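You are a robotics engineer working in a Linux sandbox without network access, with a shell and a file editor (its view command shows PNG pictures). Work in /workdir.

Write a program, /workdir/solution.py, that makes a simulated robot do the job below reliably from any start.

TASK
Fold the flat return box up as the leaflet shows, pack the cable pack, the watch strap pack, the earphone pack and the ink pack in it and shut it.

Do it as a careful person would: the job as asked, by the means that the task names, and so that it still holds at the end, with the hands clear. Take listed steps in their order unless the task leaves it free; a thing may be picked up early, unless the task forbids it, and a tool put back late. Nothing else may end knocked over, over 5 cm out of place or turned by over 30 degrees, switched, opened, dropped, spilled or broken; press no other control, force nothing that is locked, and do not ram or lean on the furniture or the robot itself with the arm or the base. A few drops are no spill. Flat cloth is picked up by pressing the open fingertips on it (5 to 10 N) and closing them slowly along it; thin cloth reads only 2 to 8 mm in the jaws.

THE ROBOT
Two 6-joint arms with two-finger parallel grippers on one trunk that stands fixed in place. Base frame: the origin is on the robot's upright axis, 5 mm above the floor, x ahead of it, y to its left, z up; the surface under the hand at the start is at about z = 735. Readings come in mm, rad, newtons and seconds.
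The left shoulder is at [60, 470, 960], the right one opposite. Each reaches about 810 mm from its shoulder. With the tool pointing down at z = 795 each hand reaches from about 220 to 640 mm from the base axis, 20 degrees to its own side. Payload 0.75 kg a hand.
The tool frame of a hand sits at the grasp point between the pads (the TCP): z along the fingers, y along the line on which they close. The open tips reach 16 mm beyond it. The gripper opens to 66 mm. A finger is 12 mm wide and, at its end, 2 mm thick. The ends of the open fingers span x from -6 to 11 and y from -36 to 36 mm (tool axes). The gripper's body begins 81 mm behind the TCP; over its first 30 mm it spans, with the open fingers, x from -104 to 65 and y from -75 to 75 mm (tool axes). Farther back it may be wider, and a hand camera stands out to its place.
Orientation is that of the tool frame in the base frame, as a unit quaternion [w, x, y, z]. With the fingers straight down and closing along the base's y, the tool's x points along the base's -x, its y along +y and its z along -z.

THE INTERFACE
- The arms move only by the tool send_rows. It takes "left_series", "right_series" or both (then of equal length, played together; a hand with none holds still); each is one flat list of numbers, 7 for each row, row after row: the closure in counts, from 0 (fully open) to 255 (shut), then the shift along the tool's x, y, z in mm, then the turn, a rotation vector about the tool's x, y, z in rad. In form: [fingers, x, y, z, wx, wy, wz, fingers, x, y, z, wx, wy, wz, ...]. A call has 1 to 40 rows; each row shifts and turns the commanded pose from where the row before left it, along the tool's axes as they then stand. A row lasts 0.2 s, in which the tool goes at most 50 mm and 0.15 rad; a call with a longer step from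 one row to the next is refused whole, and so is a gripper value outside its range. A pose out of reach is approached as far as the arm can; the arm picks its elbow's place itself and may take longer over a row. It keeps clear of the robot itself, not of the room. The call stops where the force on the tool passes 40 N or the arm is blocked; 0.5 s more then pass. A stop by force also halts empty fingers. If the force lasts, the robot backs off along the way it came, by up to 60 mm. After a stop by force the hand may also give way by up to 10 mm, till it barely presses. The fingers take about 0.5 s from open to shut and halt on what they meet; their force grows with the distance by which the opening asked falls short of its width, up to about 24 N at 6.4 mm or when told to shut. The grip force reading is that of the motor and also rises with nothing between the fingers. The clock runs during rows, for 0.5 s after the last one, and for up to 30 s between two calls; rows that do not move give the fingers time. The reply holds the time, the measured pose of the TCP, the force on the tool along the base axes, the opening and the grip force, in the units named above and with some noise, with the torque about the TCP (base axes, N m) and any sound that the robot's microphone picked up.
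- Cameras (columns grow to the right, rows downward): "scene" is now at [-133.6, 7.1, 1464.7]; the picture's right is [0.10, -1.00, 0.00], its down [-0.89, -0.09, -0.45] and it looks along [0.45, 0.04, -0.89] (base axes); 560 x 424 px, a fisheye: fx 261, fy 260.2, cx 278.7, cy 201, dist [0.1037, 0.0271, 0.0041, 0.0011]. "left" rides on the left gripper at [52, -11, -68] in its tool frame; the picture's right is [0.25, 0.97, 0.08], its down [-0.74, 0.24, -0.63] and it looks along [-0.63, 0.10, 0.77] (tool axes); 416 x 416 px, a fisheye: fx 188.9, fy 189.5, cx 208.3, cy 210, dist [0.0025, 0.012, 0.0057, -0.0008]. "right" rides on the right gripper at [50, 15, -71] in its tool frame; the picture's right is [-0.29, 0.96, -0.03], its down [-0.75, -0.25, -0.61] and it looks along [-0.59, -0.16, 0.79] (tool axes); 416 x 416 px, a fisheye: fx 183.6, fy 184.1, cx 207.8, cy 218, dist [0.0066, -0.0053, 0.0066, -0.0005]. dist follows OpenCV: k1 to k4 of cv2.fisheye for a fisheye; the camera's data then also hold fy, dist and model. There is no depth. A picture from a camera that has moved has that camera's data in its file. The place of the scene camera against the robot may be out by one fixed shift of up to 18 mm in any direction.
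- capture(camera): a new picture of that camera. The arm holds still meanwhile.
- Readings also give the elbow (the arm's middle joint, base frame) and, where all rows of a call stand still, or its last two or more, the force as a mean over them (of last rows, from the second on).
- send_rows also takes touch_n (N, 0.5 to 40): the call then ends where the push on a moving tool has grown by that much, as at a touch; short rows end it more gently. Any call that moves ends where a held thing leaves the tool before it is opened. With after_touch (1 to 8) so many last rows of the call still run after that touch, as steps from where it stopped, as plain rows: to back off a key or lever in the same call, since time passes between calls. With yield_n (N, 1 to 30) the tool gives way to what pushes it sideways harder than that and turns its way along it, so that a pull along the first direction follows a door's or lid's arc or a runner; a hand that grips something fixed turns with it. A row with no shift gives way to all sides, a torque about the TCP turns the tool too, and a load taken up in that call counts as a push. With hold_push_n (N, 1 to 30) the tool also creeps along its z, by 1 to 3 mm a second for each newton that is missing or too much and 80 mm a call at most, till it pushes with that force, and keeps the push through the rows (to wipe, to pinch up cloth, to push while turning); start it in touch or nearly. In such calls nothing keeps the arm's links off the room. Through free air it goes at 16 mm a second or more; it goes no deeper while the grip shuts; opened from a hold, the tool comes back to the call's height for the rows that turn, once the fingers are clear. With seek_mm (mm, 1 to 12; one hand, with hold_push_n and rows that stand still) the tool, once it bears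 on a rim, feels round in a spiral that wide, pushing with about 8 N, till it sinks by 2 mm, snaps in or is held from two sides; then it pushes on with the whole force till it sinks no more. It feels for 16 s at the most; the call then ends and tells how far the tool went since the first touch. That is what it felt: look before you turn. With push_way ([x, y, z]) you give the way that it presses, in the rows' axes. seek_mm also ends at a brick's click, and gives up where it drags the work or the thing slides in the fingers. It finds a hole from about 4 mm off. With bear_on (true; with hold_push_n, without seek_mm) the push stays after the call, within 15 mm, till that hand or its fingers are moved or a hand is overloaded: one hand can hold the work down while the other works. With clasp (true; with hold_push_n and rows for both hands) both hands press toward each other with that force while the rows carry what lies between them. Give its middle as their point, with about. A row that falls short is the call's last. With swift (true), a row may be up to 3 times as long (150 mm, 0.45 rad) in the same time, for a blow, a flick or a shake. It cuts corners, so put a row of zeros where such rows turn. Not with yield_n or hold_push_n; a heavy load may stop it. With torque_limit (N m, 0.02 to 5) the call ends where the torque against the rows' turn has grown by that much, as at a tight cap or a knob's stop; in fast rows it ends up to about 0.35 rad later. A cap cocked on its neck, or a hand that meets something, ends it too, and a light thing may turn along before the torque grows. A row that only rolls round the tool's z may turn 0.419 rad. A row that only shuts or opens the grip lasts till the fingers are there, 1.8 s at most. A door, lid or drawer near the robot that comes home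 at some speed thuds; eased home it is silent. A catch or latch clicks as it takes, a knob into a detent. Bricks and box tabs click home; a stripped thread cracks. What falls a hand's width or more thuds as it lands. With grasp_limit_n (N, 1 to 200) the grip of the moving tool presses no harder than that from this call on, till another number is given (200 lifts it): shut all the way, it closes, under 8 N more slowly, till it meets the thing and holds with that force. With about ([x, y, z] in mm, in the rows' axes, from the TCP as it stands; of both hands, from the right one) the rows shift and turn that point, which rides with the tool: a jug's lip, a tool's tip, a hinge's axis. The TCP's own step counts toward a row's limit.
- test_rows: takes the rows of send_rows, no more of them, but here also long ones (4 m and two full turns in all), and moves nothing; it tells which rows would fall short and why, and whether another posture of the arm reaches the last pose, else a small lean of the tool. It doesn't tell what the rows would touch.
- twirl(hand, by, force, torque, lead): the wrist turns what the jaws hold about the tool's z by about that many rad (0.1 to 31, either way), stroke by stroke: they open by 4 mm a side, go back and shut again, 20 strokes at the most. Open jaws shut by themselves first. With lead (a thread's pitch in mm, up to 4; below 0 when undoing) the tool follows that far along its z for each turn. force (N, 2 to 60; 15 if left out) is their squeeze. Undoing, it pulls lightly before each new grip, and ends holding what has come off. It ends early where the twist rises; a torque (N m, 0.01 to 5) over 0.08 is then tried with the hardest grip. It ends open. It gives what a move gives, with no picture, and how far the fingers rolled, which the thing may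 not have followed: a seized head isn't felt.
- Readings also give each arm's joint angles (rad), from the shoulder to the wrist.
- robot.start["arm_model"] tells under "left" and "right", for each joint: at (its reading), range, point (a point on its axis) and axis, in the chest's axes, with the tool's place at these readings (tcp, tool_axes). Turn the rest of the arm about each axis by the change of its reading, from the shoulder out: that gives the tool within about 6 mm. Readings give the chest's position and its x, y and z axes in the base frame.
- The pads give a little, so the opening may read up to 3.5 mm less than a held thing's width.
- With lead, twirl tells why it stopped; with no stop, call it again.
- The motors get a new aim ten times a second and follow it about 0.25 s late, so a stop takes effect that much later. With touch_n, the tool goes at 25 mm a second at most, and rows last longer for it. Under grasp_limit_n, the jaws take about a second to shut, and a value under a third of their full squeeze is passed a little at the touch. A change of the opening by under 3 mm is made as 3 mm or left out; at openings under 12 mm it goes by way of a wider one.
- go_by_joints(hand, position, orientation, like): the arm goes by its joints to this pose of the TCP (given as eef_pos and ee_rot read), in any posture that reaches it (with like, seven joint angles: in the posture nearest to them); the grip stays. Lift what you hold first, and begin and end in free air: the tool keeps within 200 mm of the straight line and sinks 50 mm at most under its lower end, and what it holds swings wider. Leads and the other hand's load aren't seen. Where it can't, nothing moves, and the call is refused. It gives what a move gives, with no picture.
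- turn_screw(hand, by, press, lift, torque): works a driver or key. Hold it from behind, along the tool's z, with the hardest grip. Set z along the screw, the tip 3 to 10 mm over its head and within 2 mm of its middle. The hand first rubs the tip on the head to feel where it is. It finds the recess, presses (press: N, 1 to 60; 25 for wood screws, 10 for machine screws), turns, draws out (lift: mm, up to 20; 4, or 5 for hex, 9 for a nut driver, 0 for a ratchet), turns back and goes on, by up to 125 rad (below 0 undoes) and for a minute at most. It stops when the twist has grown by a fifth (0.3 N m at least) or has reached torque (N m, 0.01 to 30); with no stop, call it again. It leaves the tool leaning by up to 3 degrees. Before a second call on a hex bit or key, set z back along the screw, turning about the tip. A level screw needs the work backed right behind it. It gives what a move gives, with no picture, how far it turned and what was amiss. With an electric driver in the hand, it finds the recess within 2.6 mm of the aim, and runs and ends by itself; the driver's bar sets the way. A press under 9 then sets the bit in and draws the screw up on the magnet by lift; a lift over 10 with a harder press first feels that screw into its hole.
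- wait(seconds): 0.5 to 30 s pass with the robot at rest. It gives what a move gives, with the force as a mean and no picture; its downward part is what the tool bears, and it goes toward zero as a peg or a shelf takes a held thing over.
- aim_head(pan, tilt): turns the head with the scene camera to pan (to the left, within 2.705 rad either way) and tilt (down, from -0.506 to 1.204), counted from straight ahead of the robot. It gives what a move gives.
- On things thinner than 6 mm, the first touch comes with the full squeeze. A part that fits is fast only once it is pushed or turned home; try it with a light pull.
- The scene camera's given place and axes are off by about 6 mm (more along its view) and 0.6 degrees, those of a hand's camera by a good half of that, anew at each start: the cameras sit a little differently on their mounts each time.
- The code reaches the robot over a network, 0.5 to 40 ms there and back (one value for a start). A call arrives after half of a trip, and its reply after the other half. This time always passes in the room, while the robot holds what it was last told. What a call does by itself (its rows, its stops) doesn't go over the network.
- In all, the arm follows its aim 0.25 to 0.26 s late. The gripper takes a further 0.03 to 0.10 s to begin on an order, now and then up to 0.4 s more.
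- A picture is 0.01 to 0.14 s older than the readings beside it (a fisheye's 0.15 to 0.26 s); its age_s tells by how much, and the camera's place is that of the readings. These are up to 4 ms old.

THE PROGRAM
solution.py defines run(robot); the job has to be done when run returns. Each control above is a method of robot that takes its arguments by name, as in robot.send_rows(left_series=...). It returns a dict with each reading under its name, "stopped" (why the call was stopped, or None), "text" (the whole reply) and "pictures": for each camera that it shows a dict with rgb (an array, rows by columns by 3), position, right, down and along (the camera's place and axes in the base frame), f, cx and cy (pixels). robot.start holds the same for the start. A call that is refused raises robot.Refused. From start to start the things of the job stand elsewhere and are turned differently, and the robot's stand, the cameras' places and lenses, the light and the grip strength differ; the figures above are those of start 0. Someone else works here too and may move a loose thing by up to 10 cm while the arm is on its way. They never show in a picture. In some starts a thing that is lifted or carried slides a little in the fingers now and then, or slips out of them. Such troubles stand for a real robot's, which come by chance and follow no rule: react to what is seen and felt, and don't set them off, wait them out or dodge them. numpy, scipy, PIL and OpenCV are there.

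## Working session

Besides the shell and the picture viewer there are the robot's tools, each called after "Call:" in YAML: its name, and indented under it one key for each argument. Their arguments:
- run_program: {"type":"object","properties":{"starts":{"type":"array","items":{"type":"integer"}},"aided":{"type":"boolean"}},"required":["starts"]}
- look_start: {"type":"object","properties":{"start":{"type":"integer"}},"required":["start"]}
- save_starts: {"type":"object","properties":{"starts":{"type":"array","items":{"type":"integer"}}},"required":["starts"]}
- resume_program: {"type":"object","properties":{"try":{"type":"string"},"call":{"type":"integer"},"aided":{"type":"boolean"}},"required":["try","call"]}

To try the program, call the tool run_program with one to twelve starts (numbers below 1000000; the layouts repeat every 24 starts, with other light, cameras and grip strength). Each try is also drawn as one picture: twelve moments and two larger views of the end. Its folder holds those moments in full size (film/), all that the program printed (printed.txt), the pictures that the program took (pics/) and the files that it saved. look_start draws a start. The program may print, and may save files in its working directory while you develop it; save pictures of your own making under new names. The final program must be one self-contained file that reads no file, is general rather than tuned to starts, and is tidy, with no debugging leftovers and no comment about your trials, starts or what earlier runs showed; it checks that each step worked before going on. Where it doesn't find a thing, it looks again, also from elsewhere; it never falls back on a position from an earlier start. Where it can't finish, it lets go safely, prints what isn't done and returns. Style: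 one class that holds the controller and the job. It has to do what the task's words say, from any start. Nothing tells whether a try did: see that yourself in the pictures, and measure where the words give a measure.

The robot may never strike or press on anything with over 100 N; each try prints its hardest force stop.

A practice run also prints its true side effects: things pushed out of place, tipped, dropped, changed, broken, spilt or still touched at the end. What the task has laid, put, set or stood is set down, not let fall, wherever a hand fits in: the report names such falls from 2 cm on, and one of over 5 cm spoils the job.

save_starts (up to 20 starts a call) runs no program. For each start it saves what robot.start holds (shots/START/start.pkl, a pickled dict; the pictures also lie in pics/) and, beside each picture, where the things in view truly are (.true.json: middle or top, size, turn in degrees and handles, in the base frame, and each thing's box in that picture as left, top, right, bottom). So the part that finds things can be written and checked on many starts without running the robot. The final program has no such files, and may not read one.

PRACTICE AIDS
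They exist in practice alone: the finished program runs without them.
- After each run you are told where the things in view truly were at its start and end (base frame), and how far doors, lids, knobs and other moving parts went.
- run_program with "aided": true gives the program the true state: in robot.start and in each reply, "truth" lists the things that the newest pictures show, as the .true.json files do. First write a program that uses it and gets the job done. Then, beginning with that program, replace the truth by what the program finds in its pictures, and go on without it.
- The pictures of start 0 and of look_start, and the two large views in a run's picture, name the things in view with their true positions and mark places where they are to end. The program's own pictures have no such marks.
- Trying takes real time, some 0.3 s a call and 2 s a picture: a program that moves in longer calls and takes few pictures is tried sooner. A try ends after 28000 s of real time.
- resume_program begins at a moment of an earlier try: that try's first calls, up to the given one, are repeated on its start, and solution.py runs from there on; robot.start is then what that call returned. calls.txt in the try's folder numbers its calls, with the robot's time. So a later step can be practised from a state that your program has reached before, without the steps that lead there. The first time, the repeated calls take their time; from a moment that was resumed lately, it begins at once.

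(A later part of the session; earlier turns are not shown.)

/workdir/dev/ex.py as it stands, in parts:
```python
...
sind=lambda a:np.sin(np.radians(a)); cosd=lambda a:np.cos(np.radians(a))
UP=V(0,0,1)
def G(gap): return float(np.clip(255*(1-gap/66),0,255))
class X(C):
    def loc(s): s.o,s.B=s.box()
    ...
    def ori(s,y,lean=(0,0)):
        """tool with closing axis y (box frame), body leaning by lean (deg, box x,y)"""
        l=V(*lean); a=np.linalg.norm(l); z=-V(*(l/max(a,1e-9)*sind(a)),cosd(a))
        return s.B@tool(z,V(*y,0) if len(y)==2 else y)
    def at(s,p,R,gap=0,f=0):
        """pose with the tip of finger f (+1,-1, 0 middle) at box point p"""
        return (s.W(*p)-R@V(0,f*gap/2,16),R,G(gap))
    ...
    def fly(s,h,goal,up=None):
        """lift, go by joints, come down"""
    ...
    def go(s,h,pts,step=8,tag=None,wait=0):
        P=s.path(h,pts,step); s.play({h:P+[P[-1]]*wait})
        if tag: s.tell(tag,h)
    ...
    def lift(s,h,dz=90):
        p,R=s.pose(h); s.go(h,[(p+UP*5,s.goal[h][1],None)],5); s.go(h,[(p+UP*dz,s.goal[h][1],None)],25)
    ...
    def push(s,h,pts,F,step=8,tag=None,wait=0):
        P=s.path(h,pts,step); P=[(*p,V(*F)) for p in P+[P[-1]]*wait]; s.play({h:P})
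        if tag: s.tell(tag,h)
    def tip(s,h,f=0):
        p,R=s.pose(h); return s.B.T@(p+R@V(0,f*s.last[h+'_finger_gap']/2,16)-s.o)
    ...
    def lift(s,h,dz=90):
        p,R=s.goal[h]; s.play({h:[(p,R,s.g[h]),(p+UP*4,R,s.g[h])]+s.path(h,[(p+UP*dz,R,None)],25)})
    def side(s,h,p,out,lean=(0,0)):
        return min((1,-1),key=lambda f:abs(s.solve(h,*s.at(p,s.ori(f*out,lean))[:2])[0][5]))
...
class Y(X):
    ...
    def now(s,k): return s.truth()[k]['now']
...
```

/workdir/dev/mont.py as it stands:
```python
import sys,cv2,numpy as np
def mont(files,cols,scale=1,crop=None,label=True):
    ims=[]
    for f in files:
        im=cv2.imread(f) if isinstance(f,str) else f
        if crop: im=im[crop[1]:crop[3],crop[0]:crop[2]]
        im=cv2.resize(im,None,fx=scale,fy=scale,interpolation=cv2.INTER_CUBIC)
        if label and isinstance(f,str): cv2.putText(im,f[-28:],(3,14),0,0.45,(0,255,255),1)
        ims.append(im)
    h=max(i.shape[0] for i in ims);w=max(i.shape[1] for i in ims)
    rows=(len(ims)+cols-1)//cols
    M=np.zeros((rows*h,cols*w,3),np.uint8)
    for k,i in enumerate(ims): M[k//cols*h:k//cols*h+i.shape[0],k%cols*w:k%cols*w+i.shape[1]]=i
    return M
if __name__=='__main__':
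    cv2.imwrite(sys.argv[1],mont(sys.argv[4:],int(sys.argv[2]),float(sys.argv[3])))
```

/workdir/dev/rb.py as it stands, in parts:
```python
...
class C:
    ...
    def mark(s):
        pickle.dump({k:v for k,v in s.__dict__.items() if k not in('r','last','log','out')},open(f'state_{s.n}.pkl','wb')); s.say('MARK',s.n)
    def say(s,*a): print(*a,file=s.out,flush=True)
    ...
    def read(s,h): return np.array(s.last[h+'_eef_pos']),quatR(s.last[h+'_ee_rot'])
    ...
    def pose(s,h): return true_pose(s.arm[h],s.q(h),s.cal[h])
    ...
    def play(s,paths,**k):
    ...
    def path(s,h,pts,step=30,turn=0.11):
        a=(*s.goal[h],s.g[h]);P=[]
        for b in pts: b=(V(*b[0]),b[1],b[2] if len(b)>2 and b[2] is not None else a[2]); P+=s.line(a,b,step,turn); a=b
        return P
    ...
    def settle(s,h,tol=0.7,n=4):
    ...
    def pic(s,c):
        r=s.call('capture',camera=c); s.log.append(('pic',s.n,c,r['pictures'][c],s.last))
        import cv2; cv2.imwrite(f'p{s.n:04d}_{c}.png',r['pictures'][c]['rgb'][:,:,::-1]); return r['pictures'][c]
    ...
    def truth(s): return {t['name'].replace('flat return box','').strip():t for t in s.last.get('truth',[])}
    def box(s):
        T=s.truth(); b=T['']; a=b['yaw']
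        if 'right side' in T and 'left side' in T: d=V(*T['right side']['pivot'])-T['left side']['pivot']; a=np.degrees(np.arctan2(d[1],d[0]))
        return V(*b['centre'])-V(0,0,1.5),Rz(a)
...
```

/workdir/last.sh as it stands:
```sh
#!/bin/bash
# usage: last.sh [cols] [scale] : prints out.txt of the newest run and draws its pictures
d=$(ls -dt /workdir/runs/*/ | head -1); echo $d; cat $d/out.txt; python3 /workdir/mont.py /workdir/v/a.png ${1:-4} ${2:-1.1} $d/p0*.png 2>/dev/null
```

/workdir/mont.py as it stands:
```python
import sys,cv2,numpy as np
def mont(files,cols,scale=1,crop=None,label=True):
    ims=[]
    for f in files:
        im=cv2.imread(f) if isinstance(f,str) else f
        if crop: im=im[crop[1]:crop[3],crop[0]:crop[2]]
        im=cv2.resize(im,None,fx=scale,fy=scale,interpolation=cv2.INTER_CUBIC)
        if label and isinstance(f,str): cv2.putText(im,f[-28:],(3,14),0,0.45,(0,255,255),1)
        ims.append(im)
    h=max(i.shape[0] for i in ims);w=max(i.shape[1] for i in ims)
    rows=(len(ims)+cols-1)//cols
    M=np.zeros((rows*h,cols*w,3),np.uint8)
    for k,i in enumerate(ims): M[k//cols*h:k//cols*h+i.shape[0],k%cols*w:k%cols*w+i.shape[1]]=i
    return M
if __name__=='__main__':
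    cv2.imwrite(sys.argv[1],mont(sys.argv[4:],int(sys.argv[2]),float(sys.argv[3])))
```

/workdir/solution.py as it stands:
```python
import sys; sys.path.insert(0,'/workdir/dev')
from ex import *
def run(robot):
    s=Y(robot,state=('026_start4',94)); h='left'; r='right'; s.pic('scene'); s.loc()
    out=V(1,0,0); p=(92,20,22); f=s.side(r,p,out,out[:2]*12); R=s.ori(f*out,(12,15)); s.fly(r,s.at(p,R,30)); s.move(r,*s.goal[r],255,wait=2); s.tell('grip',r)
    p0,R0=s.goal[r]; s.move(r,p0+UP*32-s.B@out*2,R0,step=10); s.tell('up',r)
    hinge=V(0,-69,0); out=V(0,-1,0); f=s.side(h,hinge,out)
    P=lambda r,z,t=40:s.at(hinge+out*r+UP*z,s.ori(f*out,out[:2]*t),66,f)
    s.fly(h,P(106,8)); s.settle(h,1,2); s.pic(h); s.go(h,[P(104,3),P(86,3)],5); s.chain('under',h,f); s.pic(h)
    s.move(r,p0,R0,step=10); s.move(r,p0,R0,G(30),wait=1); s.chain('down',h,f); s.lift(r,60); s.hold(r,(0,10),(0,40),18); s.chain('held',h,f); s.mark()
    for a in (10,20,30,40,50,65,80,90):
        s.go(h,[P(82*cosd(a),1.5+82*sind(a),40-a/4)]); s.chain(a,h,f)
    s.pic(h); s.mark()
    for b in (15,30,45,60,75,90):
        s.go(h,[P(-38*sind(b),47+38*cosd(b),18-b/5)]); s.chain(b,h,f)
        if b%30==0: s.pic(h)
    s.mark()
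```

View /workdir/v/a.png

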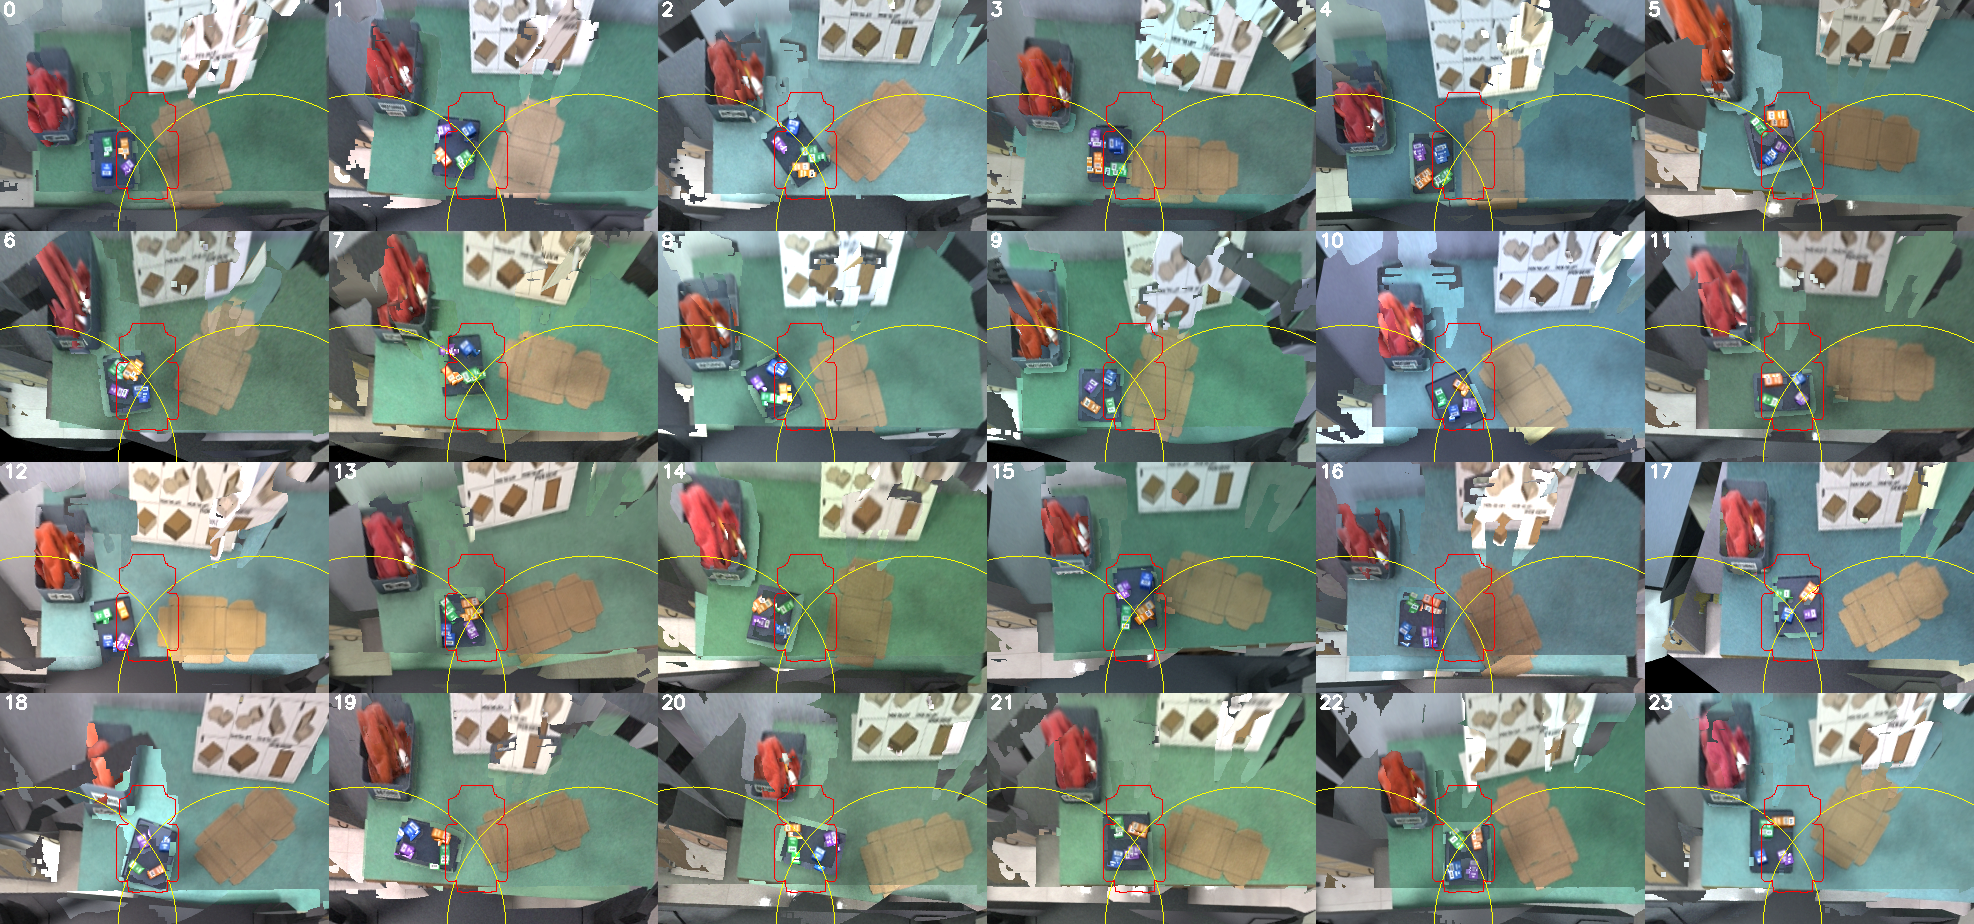

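```bash
cd /workdir && grep -l grasp_limit runs/*/solution.py; for d in $(grep -l grasp_limit runs/*/solution.py | tail -1); do cat $d; cat $(dirname $d)/out.txt | cut -c1-170 | tail -30; done
```

```text
runs/022_start4/solution.py
import sys; sys.path.insert(0,'/workdir/dev')
from ex import *
def run(robot):
    c=X(robot,state=('016_start4',8)); h='right'
    def pinch(hinge,out,L,f=12,lim=6,dt=2,angs=((3,),(8,),(14,),(21,),(28,))):
        c.loc(); hinge=V(*hinge,0); out=V(*out,0); c.say('pinch',f,lim)
        sg=min((1,-1),key=lambda sg:abs(c.solve(h,*c.at(hinge,c.ori(sg*out))[:2])[0][5]))
        def P(r,z,gap,ask=None,dz=0):
            t=np.degrees(np.arcsin((z-3)/gap))-dt; R=c.ori(sg*out,-out[:2]*t)
            return (*c.at(hinge+out*r+UP*(z+dz-1),R,gap,sg)[:2],G(gap if ask is None else ask))
        def tips(tag):
            c.tell(tag,h); p,R=c.pose(h); g=c.last[h+'_finger_gap']; o,B=c.box(); c.say('     tips',*[B.T@(p+R@V(0,k*sg*g/2,16)-o) for k in(1,-1)],c.last[h+'_finger_force'])
        c.fly(h,P(L+3,0,66,dz=7)); c.settle(h); c.push(h,[P(L+3,0,66)],(0,0,-f*.6),3); tips('press')
        F=V(0,0,-f)
        c.play({h:[(*P(L+1,0,62,58),F)]*2},grasp_limit_n=lim); tips('close'); c.pic(h)
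        for A in angs:
            g=c.last[h+'_finger_gap']
            c.play({h:[(*P(L*cosd(a),L*sind(a),g,g-8),F) for a in A]}); tips(f'a{A}')
            if c.truth()['right side']['now']<A[-1]/2-3: break
        c.push(h,[(*c.goal[h],None)],(0,0,0)); c.lift(h,20); c.move(h,*c.goal[h],0,grasp_limit_n=200);  c.tell('up',h)
    pinch((86.5,0),(1,0),45,14,6)
    if c.truth()['right side']['now']<8: pinch((86.5,0),(1,0),45,18,10,4,((4,11),(18,25,32)))
pinch 14 6
12 press err [-3.1 -2.2  0.1] F [-0.6, -2.3, 14.1] gap 66.1 box [315.0, -120.0, 736.0] -89.0 0 
     tips [136.81  -3.04  -0.83] [70.91 -3.42  4.26] 0.1
13 close err [-2.5 -4.8 -0.3] F [-2.4, -3.2, 21.7] gap 60.2 box [315.0, -120.0, 736.0] -89.0 0 
     tips [136.56  -2.96  -1.  ] [76.53 -2.37  3.48] 1.9
15 a(3,) err [-1.1 -3.9 -1.7] F [-5.7, -6.9, 17.2] gap 52.9 box [315.0, -119.0, 736.0] -89.0 0 
     tips [132.86  -1.95   0.01] [79.99 -1.82  1.98] 0.1
16 a(8,) err [-1.1  0.2 -2. ] F [-4.8, -4.6, 12.1] gap 51.0 box [315.0, -119.0, 736.0] -89.0 0 rs=4
     tips [130.95  -1.76   3.33] [79.97 -1.74  1.83] 3.5
17 a(14,) err [-1.3  1.4 -2. ] F [-3.2, -1.7, 7.9] gap 43.7 box [315.0, -119.0, 736.0] -89.0 0 
     tips [126.12  -1.97   7.43] [82.74 -1.75  2.21] 0.1
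21 up err [2.6 3.2 3.2] F [1.2, 0.7, -2.3] gap 65.8 box [316.0, -119.0, 736.0] -89.0 0 
pinch 18 10
26 press err [-4.8 -3.5 -0.3] F [-1.7, -3.3, 18.9] gap 66.1 box [316.0, -119.0, 736.0] -89.0 0 
     tips [138.17  -5.03  -0.93] [72.42 -5.14  5.87] 0.5
27 close err [-4.  -6.9 -0.6] F [-4.4, -6.8, 34.5] gap 58.5 box [316.0, -119.0, 736.0] -89.0 0 
     tips [137.95  -4.74  -0.89] [79.75 -4.12  5.03] 1.8
29 a(4, 11) err [-3.4 -7.1 -3.8] F [-5.3, -6.8, 19.7] gap 49.8 box [316.0, -119.0, 736.0] -89.0 0 
     tips [133.58  -4.     3.99] [83.82 -3.62  2.11] 0.0
33 up err [-0.9 -1.1  0.3] F [0.5, 0.1, -2.5] gap 65.8 box [316.0, -118.0, 736.0] -89.0 0 
```

```bash
cd /workdir && cat > solution.py <<'E'
import sys; sys.path.insert(0,'/workdir/dev')
from ex import *
def run(robot):
    c=Y(robot,state=('016_start4',8)); h='right'; c.pic('scene')
    def pinch(name,hinge,out,L,N,sq,angs,inset=4):
        c.loc(); hinge=V(*hinge,0); out=V(*out,0); c.say('pinch',name,N,sq); f=c.side(h,hinge,out); gap=min(66,L+inset)
        def PB(r,z,t): return c.at(hinge+out*r+UP*z,c.ori(f*out,out[:2]*t),gap,f)
        def tips(tag):
            p,R=c.pose(h); g=c.last[h+'_finger_gap']; o,B=c.box(); T=c.truth(); c.say(c.n,tag,*[(B.T@(p+R@V(0,k*f*g/2,16)-o)).round(1) for k in(1,-1)],'gap',g,c.last[h+'_finger_force'],'F',(B.T@c.last[h+'_contact_force']).round(0),T.get(name,{}).get('now'),T['']['centre'])
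        c.fly(h,PB(L+4,6,7)); c.settle(h,1,2); c.go(h,[PB(L+4,.3,7),PB(L-4,.3,7)],3); tips('in')
        A=c.tip(h,-f); A[2]=3
        def PA(t,n,ask): return (*c.at(A,c.ori(f*out,out[:2]*t),gap,-f)[:2],G(ask),-UP*n)
        c.play({h:[PA(4,0,gap),PA(1.5,3,gap),PA(1.5,N*.5,gap),PA(1.5,N,gap)]}); tips('press')
        c.play({h:[PA(1.5,N,gap-sq)]*2}); tips('close')
        for a in angs:
            c.play({h:[PA(-a,N,gap-sq)]}); tips(a)
        c.pic(h)
        c.play({h:[PA(-a,N,gap+4),PA(-a,0,gap+4)]}); c.lift(h,40); tips('up')
    pinch('right side',(86.5,0),(1,0),45,28,5,(3,7,11,15,20,26,33,40))
    pinch('right back ear',(105,65.6),(0,1),52.7,18,3.5,(3,7,11,15,20,26,33,40)) if c.now('right side')<5 else pinch('left side',(-86.5,0),(-1,0),45,22,4.5,(3,7,11,15,20,26,33,40))
E
```

```text
(no output)
```

Call:
resume_program:
  try: "016_start4"
  call: 8
  aided: true

```text
start 4: the program ran to its end; ended at 58 s after 34 calls; force stops 0; side effects: none; picture: runs/035_start4/film.png
truly, at the start (base frame, mm): flat return box middle [315.0, -120.0, 736.0], turned -89.0 degrees; cable pack middle [302.0, 94.0, 747.0], turned -144.0 degrees; flat return box inside top [317.0, -120.0, 737.0], turned -89.0 degrees; watch strap pack middle [304.0, 173.0, 747.0], turned -143.0 degrees; earphone pack middle [401.0, 96.0, 748.0], turned 105.0 degrees; ink pack middle [413.0, 186.0, 748.0], turned 105.0 degrees; flat return box back wall middle [407.0, -119.0, 736.0], turned to -0.0 degrees (shut 90.0, open 0.0); flat return box right side middle [317.0, -229.0, 736.0], turned to 0.0 degrees (shut 90.0, open 0.0); flat return box front wall middle [223.0, -121.0, 736.0], turned to -0.0 degrees (shut 90.0, open 0.0); flat return box left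 side middle [314.0, -11.0, 736.0], turned to 0.0 degrees (shut 90.0, open 0.0); flat return box wall top middle [198.0, -122.0, 736.0], turned to -0.0 degrees (shut 90.0, open 0.0); flat return box right back ear middle [408.0, -227.0, 736.0], turned to 0.0 degrees (shut 90.0, open 0.0); flat return box right front ear middle [223.0, -230.0, 736.0], turned to -0.0 degrees (shut 90.0, open 0.0); flat return box left back ear middle [405.0, -10.0, 736.0], turned to 0.0 degrees (shut 90.0, open 0.0); flat return box inner wall middle [172.0, -122.0, 736.0], turned to 0.0 degrees (shut 90.0, open 0.0); flat return box left front ear middle [219.0, -12.0, 736.0], turned to -0.0 degrees (shut 90.0, open 0.0)
truly, at the end (base frame, mm): flat return box middle [312.0, -113.0, 736.0], turned -92.0 degrees; cable pack middle [302.0, 94.0, 747.0], turned -144.0 degrees; flat return box inside top [314.0, -113.0, 737.0], turned -92.0 degrees; watch strap pack middle [304.0, 173.0, 747.0], turned -143.0 degrees; earphone pack middle [401.0, 96.0, 748.0], turned 105.0 degrees; ink pack middle [413.0, 186.0, 748.0], turned 105.0 degrees; flat return box right back ear middle [399.0, -225.0, 740.0], turned to 8.8 degrees (shut 90.0, open 0.0); flat return box right side middle [308.0, -222.0, 736.0], turned to -0.0 degrees (shut 90.0, open 0.0); flat return box right lid wing middle [490.0, -218.0, 736.0], turned to 0.0 degrees (shut 90.0, open 0.0); flat return box back wall middle [404.0, -116.0, 736.0], turned to 0.0 degrees (shut 90.0, open 0.0); flat return box lid middle [490.0, -119.0, 736.0], turned to -0.0 degrees (shut 90.0, open 0.0); flat return box right front ear middle [214.0, -218.0, 736.0], turned to 0.0 degrees (shut 90.0, open 0.0); flat return box front wall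 middle [220.0, -110.0, 736.0], turned to 0.0 degrees (shut 90.0, open 0.0); flat return box lid flap middle [572.0, -122.0, 736.0], turned to 0.0 degrees (shut 90.0, open 0.0); flat return box left back ear middle [407.0, -7.0, 736.0], turned to 0.0 degrees (shut 90.0, open 0.0); flat return box wall top middle [194.0, -109.0, 736.0], turned to -0.0 degrees (shut 90.0, open 0.0)
truly, parts that move: flat return box back wall turns from 90 (shut) to 0 (open) degrees: -0 at the start, -0 to -0 on the way, 0 at the end; flat return box right side turns from 90 (shut) to 0 (open) degrees: 0 at the start, -0.1 to 0.4 on the way, -0 at the end; flat return box front wall turns from 90 (shut) to 0 (open) degrees: -0 at the start, -0 to -0 on the way, 0 at the end; flat return box left side turns from 90 (shut) to 0 (open) degrees: 0 at the start, 0 to 0 on the way, -0 at the end; flat return box wall top turns from 90 (shut) to 0 (open) degrees: -0 at the start, -0 to -0 on the way, -0 at the end; flat return box right back ear turns from 90 (shut) to 0 (open) degrees: 0 at the start, 0 to 36.8 on the way, 8.8 at the end; flat return box right front ear turns from 90 (shut) to 0 (open) degrees: -0 at the start, -0 to -0 on the way, 0 at the end; flat return box left back ear turns from 90 (shut) to 0 (open) degrees: 0 at the start, 0 to 0 on the way, 0 at the end
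```

```bash
cd /workdir && rm $(ls -dt runs/*/ | head -1)/p0*scene.png; ./last.sh 3 1 | sed 's/lbe.*//'
```

```text
/workdir/runs/035_start4/
pinch right side 28 5
13 in [131.6  -0.8  -0.4] [83.  -1.1  5.5] gap 49.0 0.1 F [ 2. -3.  1.] -0.0 [316.0, -116.0, 736.0]
14 press [132.5  -1.3   0.8] [83.3 -1.   1.9] gap 49.3 1.7 F [-1.  1. 18.] 0.0 [316.0, -116.0, 736.0]
15 close [131.4  -1.1   0.9] [84.1 -0.9  1.9] gap 47.3 9.7 F [ 1. -0. 24.] 0.1 [316.0, -116.0, 736.0]
16 3 [128.8  -1.5   4.4] [84.3 -1.1  2.3] gap 44.5 0.9 F [-1.  0. 18.] 0.4 [316.0, -116.0, 736.0]
17 7 [128.4  -1.4   7.2] [84.4 -1.   2.2] gap 44.2 0.1 F [ 1. -0. 19.] 0.4 [316.0, -116.0, 736.0]
18 11 [127.6  -1.6  10.4] [84.3 -1.1  2.4] gap 44.0 0.0 F [ 1. -0. 18.] 0.4 [316.0, -116.0, 736.0]
19 15 [126.8  -1.5  13.3] [84.5 -1.   2.6] gap 43.7 0.0 F [-0.  1. 20.] 0.4 [316.0, -116.0, 736.0]
20 20 [125.5  -1.6  16.8] [84.5 -1.   2.5] gap 43.4 0.1 F [ 2.  1. 20.] 0.4 [316.0, -116.0, 736.0]
21 26 [123.4  -1.8  20.8] [84.3 -1.   2.7] gap 43.1 0.2 F [ 1.  0. 21.] 0.4 [316.0, -116.0, 736.0]
22 33 [120.3  -0.9  25.1] [84.4 -0.4  2.7] gap 42.3 0.1 F [ 2.  0. 23.] 0.4 [316.0, -116.0, 736.0]
23 40 [116.9  -1.1  29.3] [84.2 -0.7  2.9] gap 42.0 0.0 F [ 3.  1. 25.] 0.4 [316.0, -116.0, 736.0]
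26 up [123.1   0.1  76.5] [82.6  0.2 42.5] gap 52.9 0.0 F [-4.  3. -2.] 0.4 [317.0, -115.0, 736.0]
pinch right back ear 18 3.5
29 in [105.3 118.2  -1. ] [106.   61.5   5.8] gap 57.1 0.2 F [-3.  5. -2.] -0.0 [316.0, -114.0, 736.0]
30 press [105.2 118.1   0.3] [106.2  61.3   1.7] gap 56.8 0.1 F [-4.  6. 12.] 0.3 [316.0, -114.0, 736.0]
31 close [105.3 117.9   0.2] [106.2  61.3   1.7] gap 56.6 10.0 F [-3.  3. 13.] 0.3 [316.0, -114.0, 736.0]
32 3 [105.7 117.5   5. ] [106.3  61.2   2.1] gap 56.3 9.1 F [-4.  7. 12.] 5.2 [316.0, -114.0, 736.0]
33 7 [106.  116.8   8.6] [106.4  60.9   2.1] gap 56.3 8.5 F [-4.  6. 12.] 9.2 [316.0, -114.0, 736.0]
34 11 [107.3 115.9  12.5] [107.4  60.8   2.1] gap 56.0 8.7 F [-4.  6. 13.] 13.6 [316.0, -113.0, 736.0]
35 15 [107.4 114.8  16. ] [107.6  60.8   2.2] gap 55.7 7.5 F [-4.  5. 11.] 17.8 [316.0, -113.0, 736.0]
36 20 [107.5 113.1  20.7] [107.6  60.9   2.4] gap 55.4 6.5 F [-1.  4. 13.] 23.2 [316.0, -113.0, 736.0]
37 26 [107.7 109.6  25.9] [107.2  59.9   2.6] gap 54.9 5.5 F [-3.  4. 12.] 29.4 [317.0, -113.0, 736.0]
38 33 [107.7 106.3  31.8] [107.4  60.3   3. ] gap 54.3 3.1 F [-3.  3. 10.] 36.8 [318.0, -112.0, 736.0]
39 40 [105.9 108.4  34.9] [107.1  69.8   3. ] gap 50.1 0.0 F [-3.  6. 18.] 0.1 [313.0, -113.0, 736.0]
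42 up [100.3 114.4  80.3] [103.2  68.3  41.7] gap 60.2 0.0 F [-3.  3. -3.] 8.8 [312.0, -113.0, 736.0]
```

```bash
cd /workdir && python3 - <<'E'
s=open('solution.py').read()
s=s.replace("PA(1.5,","PA(2.6,").replace("PA(4,0","PA(5,0")
s=s[:s.index("    pinch('right side'")]+"""    pinch('right side',(86.5,0),(1,0),45,36,6.5,(0,3,7,11,15,20,26),3)
    pinch('left side',(-86.5,0),(-1,0),45,26,5.5,(0,3,7,11,15,20,26),3)
"""
open('solution.py','w').write(s)
E
```

```text
(no output)
```

Call:
resume_program:
  try: "016_start4"
  call: 8
  aided: true

```text
start 4: the program ran to its end; ended at 61 s after 33 calls; force stops 1, the hardest at 53 N; side effects: none; picture: runs/036_start4/film.png
truly, at the start (base frame, mm): flat return box middle [315.0, -120.0, 736.0], turned -89.0 degrees; cable pack middle [302.0, 94.0, 747.0], turned -144.0 degrees; flat return box inside top [317.0, -120.0, 737.0], turned -89.0 degrees; watch strap pack middle [304.0, 173.0, 747.0], turned -143.0 degrees; earphone pack middle [401.0, 96.0, 748.0], turned 105.0 degrees; ink pack middle [413.0, 186.0, 748.0], turned 105.0 degrees; flat return box back wall middle [407.0, -119.0, 736.0], turned to -0.0 degrees (shut 90.0, open 0.0); flat return box right side middle [317.0, -229.0, 736.0], turned to 0.0 degrees (shut 90.0, open 0.0); flat return box front wall middle [223.0, -121.0, 736.0], turned to -0.0 degrees (shut 90.0, open 0.0); flat return box left side middle [314.0, -11.0, 736.0], turned to 0.0 degrees (shut 90.0, open 0.0); flat return box wall top middle [198.0, -122.0, 736.0], turned to -0.0 degrees (shut 90.0, open 0.0); flat return box right back ear middle [408.0, -227.0, 736.0], turned to 0.0 degrees (shut 90.0, open 0.0); flat return box right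 front ear middle [223.0, -230.0, 736.0], turned to -0.0 degrees (shut 90.0, open 0.0); flat return box left back ear middle [405.0, -10.0, 736.0], turned to 0.0 degrees (shut 90.0, open 0.0); flat return box inner wall middle [172.0, -122.0, 736.0], turned to 0.0 degrees (shut 90.0, open 0.0); flat return box left front ear middle [219.0, -12.0, 736.0], turned to -0.0 degrees (shut 90.0, open 0.0)
truly, at the end (base frame, mm): flat return box middle [316.0, -123.0, 736.0], turned -89.0 degrees; cable pack middle [302.0, 94.0, 747.0], turned -144.0 degrees; flat return box inside top [318.0, -123.0, 737.0], turned -89.0 degrees; watch strap pack middle [304.0, 173.0, 747.0], turned -143.0 degrees; earphone pack middle [401.0, 96.0, 748.0], turned 105.0 degrees; ink pack middle [413.0, 186.0, 748.0], turned 105.0 degrees; flat return box left side middle [314.0, -14.0, 739.0], turned to 8.1 degrees (shut 90.0, open 0.0); flat return box left back ear middle [405.0, -13.0, 739.0], turned to 0.0 degrees (shut 90.0, open 0.0); flat return box left front ear middle [219.0, -16.0, 739.0], turned to 0.0 degrees (shut 90.0, open 0.0); flat return box back wall middle [408.0, -122.0, 736.0], turned to 0.0 degrees (shut 90.0, open 0.0); flat return box front wall middle [224.0, -125.0, 736.0], turned to 0.0 degrees (shut 90.0, open 0.0); flat return box wall top middle [198.0, -126.0, 736.0], turned to -0.0 degrees (shut 90.0, open 0.0); goods tray middle [359.0, 134.0, 740.0], turned 91.0 degrees; flat return box inner wall middle [173.0, -126.0, 736.0], turned to -0.0 degrees (shut 90.0, open 0.0); flat return box left lid wing middle [495.0, -21.0, 736.0], turned to 0.0 degrees (shut 90.0, open 0.0); flat return box lid middle [494.0, -120.0, 736.0], turned to -0.1 degrees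 (shut 90.0, open 0.0)
truly, parts that move: flat return box back wall turns from 90 (shut) to 0 (open) degrees: -0 at the start, -0 to -0 on the way, 0 at the end; flat return box right side turns from 90 (shut) to 0 (open) degrees: 0 at the start, 0 to 28.5 on the way, 7.8 at the end; flat return box front wall turns from 90 (shut) to 0 (open) degrees: -0 at the start, -0 to -0 on the way, 0 at the end; flat return box left side turns from 90 (shut) to 0 (open) degrees: 0 at the start, 0 to 29.2 on the way, 8.1 at the end; flat return box wall top turns from 90 (shut) to 0 (open) degrees: -0 at the start, -0 to -0 on the way, -0 at the end; flat return box right back ear turns from 90 (shut) to 0 (open) degrees: 0 at the start, 0 to 0 on the way, 0 at the end; flat return box right front ear turns from 90 (shut) to 0 (open) degrees: -0 at the start, -0 to -0 on the way, 0 at the end; flat return box left back ear turns from 90 (shut) to 0 (open) degrees: 0 at the start, 0 to 0 on the way, 0 at the end
```

```bash
cd /workdir && rm $(ls -dt runs/*/ | head -1)/p0*scene.png; ./last.sh 3 1 | sed 's/lbe.*//'
```

```text
/workdir/runs/036_start4/
pinch right side 36 6.5
13 in [131.5  -0.1  -0. ] [84.  -0.4  5.9] gap 47.9 0.1 F [ 3. -3.  1.] -0.0 [316.0, -116.0, 736.0]
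14 press [133.    0.3  -0.2] [85.2  0.3  1.9] gap 47.9 0.8 F [ 0.  1. 29.] 0.0 [316.0, -116.0, 736.0]
15 close [130.9   0.2  -0.1] [85.   0.1  1.9] gap 45.9 12.9 F [ 1. -1. 33.] 0.1 [316.0, -117.0, 736.0]
16 0 [130.8   0.    2. ] [84.9  0.   2.3] gap 45.9 12.9 F [ 0. -0. 24.] 2.3 [316.0, -117.0, 736.0]
17 3 [130.8   0.1   4.3] [85.3  0.1  2.1] gap 45.6 12.0 F [ 2. -0. 24.] 5.5 [316.0, -117.0, 736.0]
18 7 [130.4   0.1   7.5] [85.1  0.1  2.4] gap 45.6 11.9 F [ 1.  1. 22.] 9.4 [316.0, -117.0, 736.0]
19 11 [129.9   0.1  10.3] [85.2  0.1  2.4] gap 45.4 11.4 F [ 1.  1. 25.] 13.3 [316.0, -117.0, 736.0]
20 15 [129.2   0.   13.5] [85.4  0.1  2.4] gap 45.1 11.1 F [ 3.  1. 25.] 17.5 [316.0, -117.0, 736.0]
21 20 [127.9   0.1  17. ] [85.2  0.2  2.5] gap 45.1 10.8 F [ 3.  1. 26.] 22.3 [316.0, -117.0, 736.0]
22 26 [125.8   0.2  21.4] [85.2  0.3  2.6] gap 44.8 9.5 F [ 4.  0. 30.] 28.5 [316.0, -117.0, 736.0]
   >> stopped in row 1 (right hand): the force on the tool passed its limit at 53 N (the readings are from after the stop); the commanded pose is now the measured one
25 up [131.7  -0.7  65.6] [84.5 -0.  43. ] gap 52.4 0.0 F [ 1. -0. -3.] 7.8 [316.0, -117.0, 736.0]
pinch left side 26 5.5
29 in [-131.2    0.9    0.2] [-83.1   0.5   5.9] gap 48.4 0.2 F [-8.  3. -2.] -0.0 [316.0, -120.0, 736.0]
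30 press [-131.     1.1    0.2] [-82.9   0.7   2. ] gap 48.2 0.2 F [-9.  6. 16.] 0.6 [316.0, -121.0, 736.0]
31 close [-130.5    1.2    0.2] [-82.9   0.8   1.9] gap 47.6 16.3 F [-7.  3. 17.] 0.7 [316.0, -121.0, 736.0]
32 0 [-130.3    1.3    1.9] [-82.7   0.8   2. ] gap 47.6 15.6 F [-9.  6. 16.] 2.8 [316.0, -121.0, 736.0]
33 3 [-130.     1.1    4.3] [-82.7   0.7   2. ] gap 47.3 15.2 F [-8.  5. 16.] 5.9 [316.0, -121.0, 736.0]
34 7 [-130.4    1.     7.7] [-83.5   0.6   2.2] gap 47.3 15.4 F [-8.  5. 18.] 10.4 [316.0, -122.0, 736.0]
35 11 [-129.7    0.8   10.7] [-83.4   0.5   2.2] gap 47.0 14.3 F [-8.  3. 17.] 14.3 [316.0, -122.0, 736.0]
36 15 [-128.7    1.    13.9] [-83.4   0.7   2.3] gap 46.8 13.7 F [-5.  3. 19.] 18.4 [316.0, -122.0, 736.0]
37 20 [-127.5    0.7   17.6] [-84.4   0.7   2.4] gap 45.6 10.5 F [-9.  4. 17.] 23.5 [316.0, -122.0, 736.0]
38 26 [-125.3    0.9   21.6] [-84.2   0.8   2.4] gap 45.4 9.1 F [-8.  4. 17.] 29.2 [316.0, -122.0, 736.0]
41 up [-130.4    2.2   66.5] [-83.4   1.6  43.4] gap 52.4 0.0 F [-0.  0. -3.] 8.1 [316.0, -123.0, 736.0]
```

```bash
cd /workdir && cat >> dev/ex.py <<'E'
class Z(Y):
    def rep(c,tag,h,f,name):
        p,R=c.pose(h); g=c.last[h+'_finger_gap']; T=c.truth(); b=T.get('',{})
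        c.say(c.n,tag,c.tip(h,f).round(1),'gap',g,c.last[h+'_finger_force'],'F',(c.B.T@c.last[h+'_contact_force']).round(0),[T.get(k,{}).get('now') for k in name.split(',')],b.get('centre'),b.get('yaw'),b.get('tilt'))
    def pinch(c,h,name,hinge,out,L,N=32,sq=5.5,to=58,a=19,steps=((2,5,9,13,18,24),(30,36,42,48,53,58))):
        hinge=V(*hinge,0); out=V(*out,0); f=c.side(h,hinge,out); gap=L+a; R=lambda t:c.ori(f*out,out[:2]*t)
        PB=lambda r,z,t: c.at(hinge+out*r+UP*z,R(t),gap,f)
        c.fly(h,PB(L+4,6,6)); c.settle(h,1,2); c.go(h,[PB(L+4,.3,6),PB(L-3,.3,6)],3); c.rep('in',h,f,name)
        sh=(c.tip(h,f)-hinge)@out-L; c.o=c.o+c.B@out*sh
        A=c.tip(h,-f); A[2]=3; t0=np.degrees(2.3/gap)
        PA=lambda t,n,g,sq: (*c.at(A,R(t),g,-f)[:2],G(g-sq),-UP*n)
        c.play({h:[PA(4,0,gap,0),PA(t0,3,gap,0),PA(t0,N*.5,gap,0),PA(t0,N,gap,0)]}); c.rep('press',h,f,name)
        c.play({h:[PA(t0,N,gap,sq)]*2}); c.rep('close',h,f,name)
        def S(sig,n=N,sq=sq):
            e=V(a+L*cosd(sig),L*sind(sig)-2.3); return PA(-np.degrees(np.arctan2(e[1],e[0])),n,np.linalg.norm(e),sq)
        for A_ in steps:
            A_=[x for x in A_ if x<=to]
            if A_: c.play({h:[S(x) for x in A_]}); c.rep(A_[-1],h,f,name)
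        c.play({h:[S(to,N/2),S(to,0)]}); p,RR=c.goal[h]
        c.go(h,[(p+UP*6,RR,0),(p+UP*25,RR,0)],8); c.rep('up',h,f,name)
        return f
    def roll(c,h,name,hinge,out,L,f,s0=27,t=28,site=None,to=135,flat=176):
        hinge=V(*hinge,1.5); out=V(*out,0); R=lambda t:c.ori(f*out,out[:2]*t); u=lambda a:out*cosd(a)+UP*sind(a)
        edge=hinge+L*u(s0); d=min(22,(edge[2]-3)/cosd(t)); r=L-d
        tipB=edge-d*u(90-t)+u(-t)*3
        c.go(h,[c.at(edge+UP*25+out*12,R(t),50,f),c.at(edge+out*10,R(t),40,f),c.at(tipB+out*3+UP*2,R(t),30,f),c.at(tipB+UP*1,R(t),18,f)],8); c.rep('under',h,f,name)
        c.go(h,[(*c.at(tipB+UP*3,R(t),12,f)[:2],255)],wait=1); c.rep('shut',h,f,name); c.pic(h)
        P=lambda a:c.at(hinge+r*u(a),R(90-a))
        c.go(h,[P(90-t)],5); c.rep('grip',h,f,name)
        c.go(h,[P(a) for a in np.linspace(90-t,90,4)]); c.rep('90',h,f,name)
        if site:
            c.o=V(site[0],site[1],c.o[2]); c.B=Rz(site[2]); c.go(h,[P(90)],15); c.rep('site',h,f,name)
        c.go(h,[P(a) for a in np.linspace(90,to,6)]); c.rep('to',h,f,name); c.mark()
        if flat:
            Q=lambda a,t,g:c.at(hinge+r*u(a)+1.5*u(a-90),R(t),g,f)
            c.go(h,[Q(to+3,-38,8),Q(to+8,-28,18),Q(to+14,-15,32),Q(to+20,0,44)],4); c.rep('pivot',h,f,name)
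            c.go(h,[Q(165,6,44),Q(flat,10,44)],3); c.rep('flat',h,f,name); c.push(h,[Q(flat,10,44)],-UP*12); c.rep('flat',h,f,name); c.pic(h)
            c.go(h,[Q(a,10,50) for a in(165,150,130,110,95,85)],6); p,RR=c.goal[h]; c.go(h,[(p+UP*70,RR,None)],20); c.rep('end',h,f,name)
        c.pic(h); c.loc()
E
cat > solution.py <<'E'
import sys; sys.path.insert(0,'/workdir/dev')
from ex import *
def run(robot):
    c=Z(robot,state=('016_start4',8)); h='right'; c.pic('scene'); c.loc()
    a=(h,'right side',(86.5,20),(1,0),45); f=c.pinch(*a); c.mark(); c.roll(*a,f,site=(410,-300,-180))
    a=(h,'left side',(-86.5,20),(-1,0),45); f=c.pinch(*a); c.mark(); c.roll(*a,f,site=(370,-200,-180)); c.mark()
E
```

```text
(no output)
```

Call:
resume_program:
  try: "016_start4"
  call: 8
  aided: true

```text
start 4: the program crashed; ended at 85 s after 39 calls; force stops 1, the hardest at 40 N; side effects: none; picture: runs/037_start4/film.png
truly, at the start (base frame, mm): flat return box middle [315.0, -120.0, 736.0], turned -89.0 degrees; cable pack middle [302.0, 94.0, 747.0], turned -144.0 degrees; flat return box inside top [317.0, -120.0, 737.0], turned -89.0 degrees; watch strap pack middle [304.0, 173.0, 747.0], turned -143.0 degrees; earphone pack middle [401.0, 96.0, 748.0], turned 105.0 degrees; ink pack middle [413.0, 186.0, 748.0], turned 105.0 degrees; flat return box back wall middle [407.0, -119.0, 736.0], turned to -0.0 degrees (shut 90.0, open 0.0); flat return box right side middle [317.0, -229.0, 736.0], turned to 0.0 degrees (shut 90.0, open 0.0); flat return box front wall middle [223.0, -121.0, 736.0], turned to -0.0 degrees (shut 90.0, open 0.0); flat return box left side middle [314.0, -11.0, 736.0], turned to 0.0 degrees (shut 90.0, open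 0.0); flat return box wall top middle [198.0, -122.0, 736.0], turned to -0.0 degrees (shut 90.0, open 0.0); flat return box right back ear middle [408.0, -227.0, 736.0], turned to 0.0 degrees (shut 90.0, open 0.0); flat return box right front ear middle [223.0, -230.0, 736.0], turned to -0.0 degrees (shut 90.0, open 0.0); flat return box left back ear middle [405.0, -10.0, 736.0], turned to 0.0 degrees (shut 90.0, open 0.0); flat return box inner wall middle [172.0, -122.0, 736.0], turned to 0.0 degrees (shut 90.0, open 0.0); flat return box left front ear middle [219.0, -12.0, 736.0], turned to -0.0 degrees (shut 90.0, open 0.0)
truly, at the end (base frame, mm): flat return box middle [316.0, -120.0, 736.0], turned -89.0 degrees; cable pack middle [302.0, 94.0, 747.0], turned -144.0 degrees; flat return box inside top [318.0, -120.0, 737.0], turned -89.0 degrees; watch strap pack middle [304.0, 173.0, 747.0], turned -143.0 degrees; earphone pack middle [401.0, 96.0, 748.0], turned 105.0 degrees; ink pack middle [413.0, 186.0, 748.0], turned 105.0 degrees; flat return box left side middle [314.0, -11.0, 736.0], turned to 0.3 degrees (shut 90.0, open 0.0); flat return box left back ear middle [405.0, -9.0, 736.0], turned to 0.1 degrees (shut 90.0, open 0.0); flat return box left front ear middle [220.0, -14.0, 736.0], turned to 0.1 degrees (shut 90.0, open 0.0); goods tray middle [359.0, 134.0, 740.0], turned 91.0 degrees; flat return box back wall middle [408.0, -118.0, 736.0], turned to 0.0 degrees (shut 90.0, open 0.0); flat return box front wall middle [224.0, -122.0, 736.0], turned to 0.0 degrees (shut 90.0, open 0.0); flat return box left lid wing middle [495.0, -17.0, 736.0], turned to 0.0 degrees (shut 90.0, open 0.0); flat return box wall top middle [199.0, -123.0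, 736.0], turned to -0.0 degrees (shut 90.0, open 0.0); flat return box lid middle [494.0, -116.0, 736.0], turned to -0.0 degrees (shut 90.0, open 0.0); flat return box inner wall middle [173.0, -124.0, 736.0], turned to -0.0 degrees (shut 90.0, open 0.0)
truly, parts that move: flat return box back wall turns from 90 (shut) to 0 (open) degrees: -0 at the start, -0 to 0.6 on the way, 0 at the end; flat return box right side turns from 90 (shut) to 0 (open) degrees: 0 at the start, 0 to 23.4 on the way, 5.7 at the end; flat return box front wall turns from 90 (shut) to 0 (open) degrees: -0 at the start, -0 to 0.1 on the way, 0 at the end; flat return box left side turns from 90 (shut) to 0 (open) degrees: 0 at the start, 0 to 0.3 on the way, 0.3 at the end; flat return box wall top turns from 90 (shut) to 0 (open) degrees: -0 at the start, -0 to -0 on the way, -0 at the end; flat return box right back ear turns from 90 (shut) to 0 (open) degrees: 0 at the start, 0 to 0 on the way, 0 at the end; flat return box right front ear turns from 90 (shut) to 0 (open) degrees: -0 at the start, -0 to -0 on the way, 0 at the end; flat return box left back ear turns from 90 (shut) to 0 (open) degrees: 0 at the start, 0 to 0.1 on the way, 0.1 at the end
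Traceback (most recent call last):
  File "solution.py", line 6, in run
    a=(h,'left side',(-86.5,20),(-1,0),45); f=c.pinch(*a); c.mark(); c.roll(*a,f,site=(370,-200,-180)); c.mark()
                                                                     ~~~~~~^^^^^^^^^^^^^^^^^^^^^^^^^^^
  File "/workdir/dev/ex.py", line 165, in roll
    c.go(h,[P(90-t)],5); c.rep('grip',h,f,name)
    ~~~~^^^^^^^^^^^^^^^
  File "/workdir/dev/ex.py", line 34, in go
    P=s.path(h,pts,step); s.play({h:P+[P[-1]]*wait})
                          ~~~~~~^^^^^^^^^^^^^^^^^^^^
  File "/workdir/dev/rb.py", line 42, in play
    s.call('send_rows',**{h+'_series':[float(x) for r in R[i:i+40] for x in r] for h,R in rows.items()},**k)
    ~~~~~~^^^^^^^^^^^^^^^^^^^^^^^^^^^^^^^^^^^^^^^^^^^^^^^^^^^^^^^^^^^^^^^^^^^^^^^^^^^^^^^^^^^^^^^^^^^^^^^^^^
  File "/workdir/dev/rb.py", line 19, in call
    r=getattr(s.r,name)(**k); s.n+=1
Refused: row 5 steps farther than a row can; nothing moved
```

```bash
cd /workdir && rm $(ls -dt runs/*/ | head -1)/p0*scene.png; ./last.sh 3 1 | sed 's/lbe.*//'
```

```text
/workdir/runs/037_start4/
13 in [130.2  19.8   0.5] gap 66.1 0.1 F [ 3. -2.  2.] [-0.0] [315.0, -119.0, 736.0] -89.0 0
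14 press [132.4  18.6  -0.4] gap 66.1 0.0 F [-1.  0. 22.] [0.0] [315.0, -118.0, 736.0] -89.0 0
15 close [131.2  18.7  -0.3] gap 63.6 16.4 F [ 1.  1. 27.] [0.1] [315.0, -119.0, 736.0] -89.0 0
16 24 [127.5  18.7  17.8] gap 61.9 14.9 F [ 4. -1. 25.] [23.4] [315.0, -119.0, 736.0] -89.0 0
17 58 [111.   17.6  34.1] gap 50.4 0.1 F [ 7. -0. 30.] [6.8] [315.0, -115.0, 736.0] -90.0 0
19 up [112.7  20.6  67.6] gap 66.1 0.1 F [-3.  3. -2.] [6.8] [317.0, -111.0, 736.0] -89.0 0
MARK 19
20 under [118.8  17.4   3.5] gap 17.9 0.1 F [ 0. -1.  3.] [2.6] [317.0, -111.0, 739.0] -90.0 2
21 shut [112.6  18.4   8. ] gap 0.0 26.0 F [-1.  2. -4.] [5.7] [317.0, -110.0, 736.0] -90.0 0
23 grip [97.5 18.  23.7] gap 0.0 25.6 F [ 1.  0. -3.] [5.7] [317.0, -110.0, 736.0] -90.0 0
24 90 [87.  20.3 26. ] gap 0.0 26.2 F [ 1. -3.  0.] [5.7] [317.0, -110.0, 736.0] -90.0 0
25 site [86.3 18.9 26.2] gap 0.0 26.2 F [-3. -2. -2.] [5.7] [317.0, -110.0, 736.0] -90.0 0
26 to [70.8 18.6 17.3] gap 0.0 25.4 F [4. 1. 2.] [5.7] [317.0, -110.0, 736.0] -90.0 0
MARK 26
27 pivot [67.4 19.3 14.5] gap 43.7 0.0 F [-4. -2. -2.] [5.7] [317.0, -110.0, 736.0] -90.0 0
28 flat [63.2 19.2  7. ] gap 43.7 0.0 F [-2. -1. -2.] [5.7] [317.0, -110.0, 736.0] -90.0 0
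29 flat [68.5 21.1  4.5] gap 43.7 0.1 F [-2. -0.  1.] [5.7] [317.0, -110.0, 736.0] -90.0 0
32 end [93.3 18.6 95.5] gap 49.8 0.0 F [ 1. -0. -3.] [5.7] [317.0, -110.0, 736.0] -90.0 0
37 in [-127.4   20.1    1.9] gap 63.8 0.1 F [-7.  4. -3.] [-0.0] [317.0, -114.0, 736.0] -89.0 0
   >> stopped in row 4 (right hand): the force on the tool passed its limit at 40 N (the readings are from after the stop); the commanded pose is now the measured one
38 press [-129.4   19.    -0.3] gap 63.8 0.3 F [ 4. -1.  0.] [0.3] [317.0, -117.0, 736.0] -89.0 0
39 close [-127.2   19.4   -0. ] gap 59.1 1.3 F [-2.  1. 38.] [0.3] [317.0, -119.0, 736.0] -89.0 0
40 24 [-123.5   18.7   16.9] gap 57.4 0.2 F [-7.  3. 27.] [0.3] [317.0, -119.0, 736.0] -89.0 0
41 58 [-107.6   16.1   35.2] gap 51.2 0.0 F [-11.   6.  20.] [0.3] [317.0, -119.0, 736.0] -89.0 0
43 up [-113.2   21.9   67.5] gap 65.8 0.1 F [-3.  3. -3.] [0.3] [316.0, -120.0, 736.0] -89.0 0
MARK 43
unreachable right [337.01   5.85 805.97] 85.4 [ 1.1   1.11  0.52 -0.18  1.82  1.03]
unreachable right [337.     9.93 807.29] 91.5 [ 1.12  1.05  0.52 -0.21  1.9   1.05]
unreachable right [337.    10.53 800.46] 97.8 [ 1.12  1.05  0.52 -0.21  1.89  1.05]
unreachable right [337.    11.13 793.62] 104.2 [ 1.12  1.06  0.52 -0.21  1.88  1.05]
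unreachable right [337.    11.74 786.78] 110.6 [ 1.12  1.06  0.52 -0.21  1.87  1.06]
unreachable right [337.    12.34 779.95] 117.2 [ 1.12  1.06  0.52 -0.21  1.86  1.06]
unreachable right [337.     9.01 773.05] 123.6 [ 1.12  1.07  0.52 -0.21  1.85  1.06]
unreachable right [337.     5.67 766.16] 130.3 [ 1.11  1.09  0.52 -0.21  1.84  1.06]
unreachable right [337.     2.34 759.26] 137.2 [ 1.11  1.12  0.52 -0.22  1.83  1.05]
unreachable right [337.     4.64 755.44] 141.0 [ 1.11  1.11  0.52 -0.21  1.82  1.06]
44 under [-113.1   15.4   86.3] gap 17.9 0.0 F [-3.  1. -2.] [0.3] [316.0, -120.0, 736.0] -89.0 0
unreachable right [337.     7.29 756.04] 140.3 [ 1.11  1.1   0.52 -0.21  1.82  1.06]
unreachable right [337.     7.29 756.04] 140.3 [ 1.11  1.1   0.52 -0.21  1.82  1.06]
45 shut [-107.2   15.8   94.8] gap 0.0 26.3 F [-5.  3. -1.] [0.3] [316.0, -120.0, 736.0] -89.0 0
unreachable right [337.     4.02 759.01] 137.4 [ 1.11  1.11  0.52 -0.22  1.83  1.06]
unreachable right [337.     0.76 761.99] 134.5 [ 1.11  1.12  0.52 -0.22  1.83  1.05]
unreachable right [337.    -2.51 764.97] 131.7 [ 1.11  1.14  0.52 -0.22  1.84  1.05]
unreachable right [337.    -5.77 767.95] 128.9 [ 1.11  1.18  0.52 -0.22  1.85  1.04]
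unreachable right [337.    -9.03 770.93] 57.0 [ 1.1   1.22  0.15 -0.24  2.03  1.  ]
```

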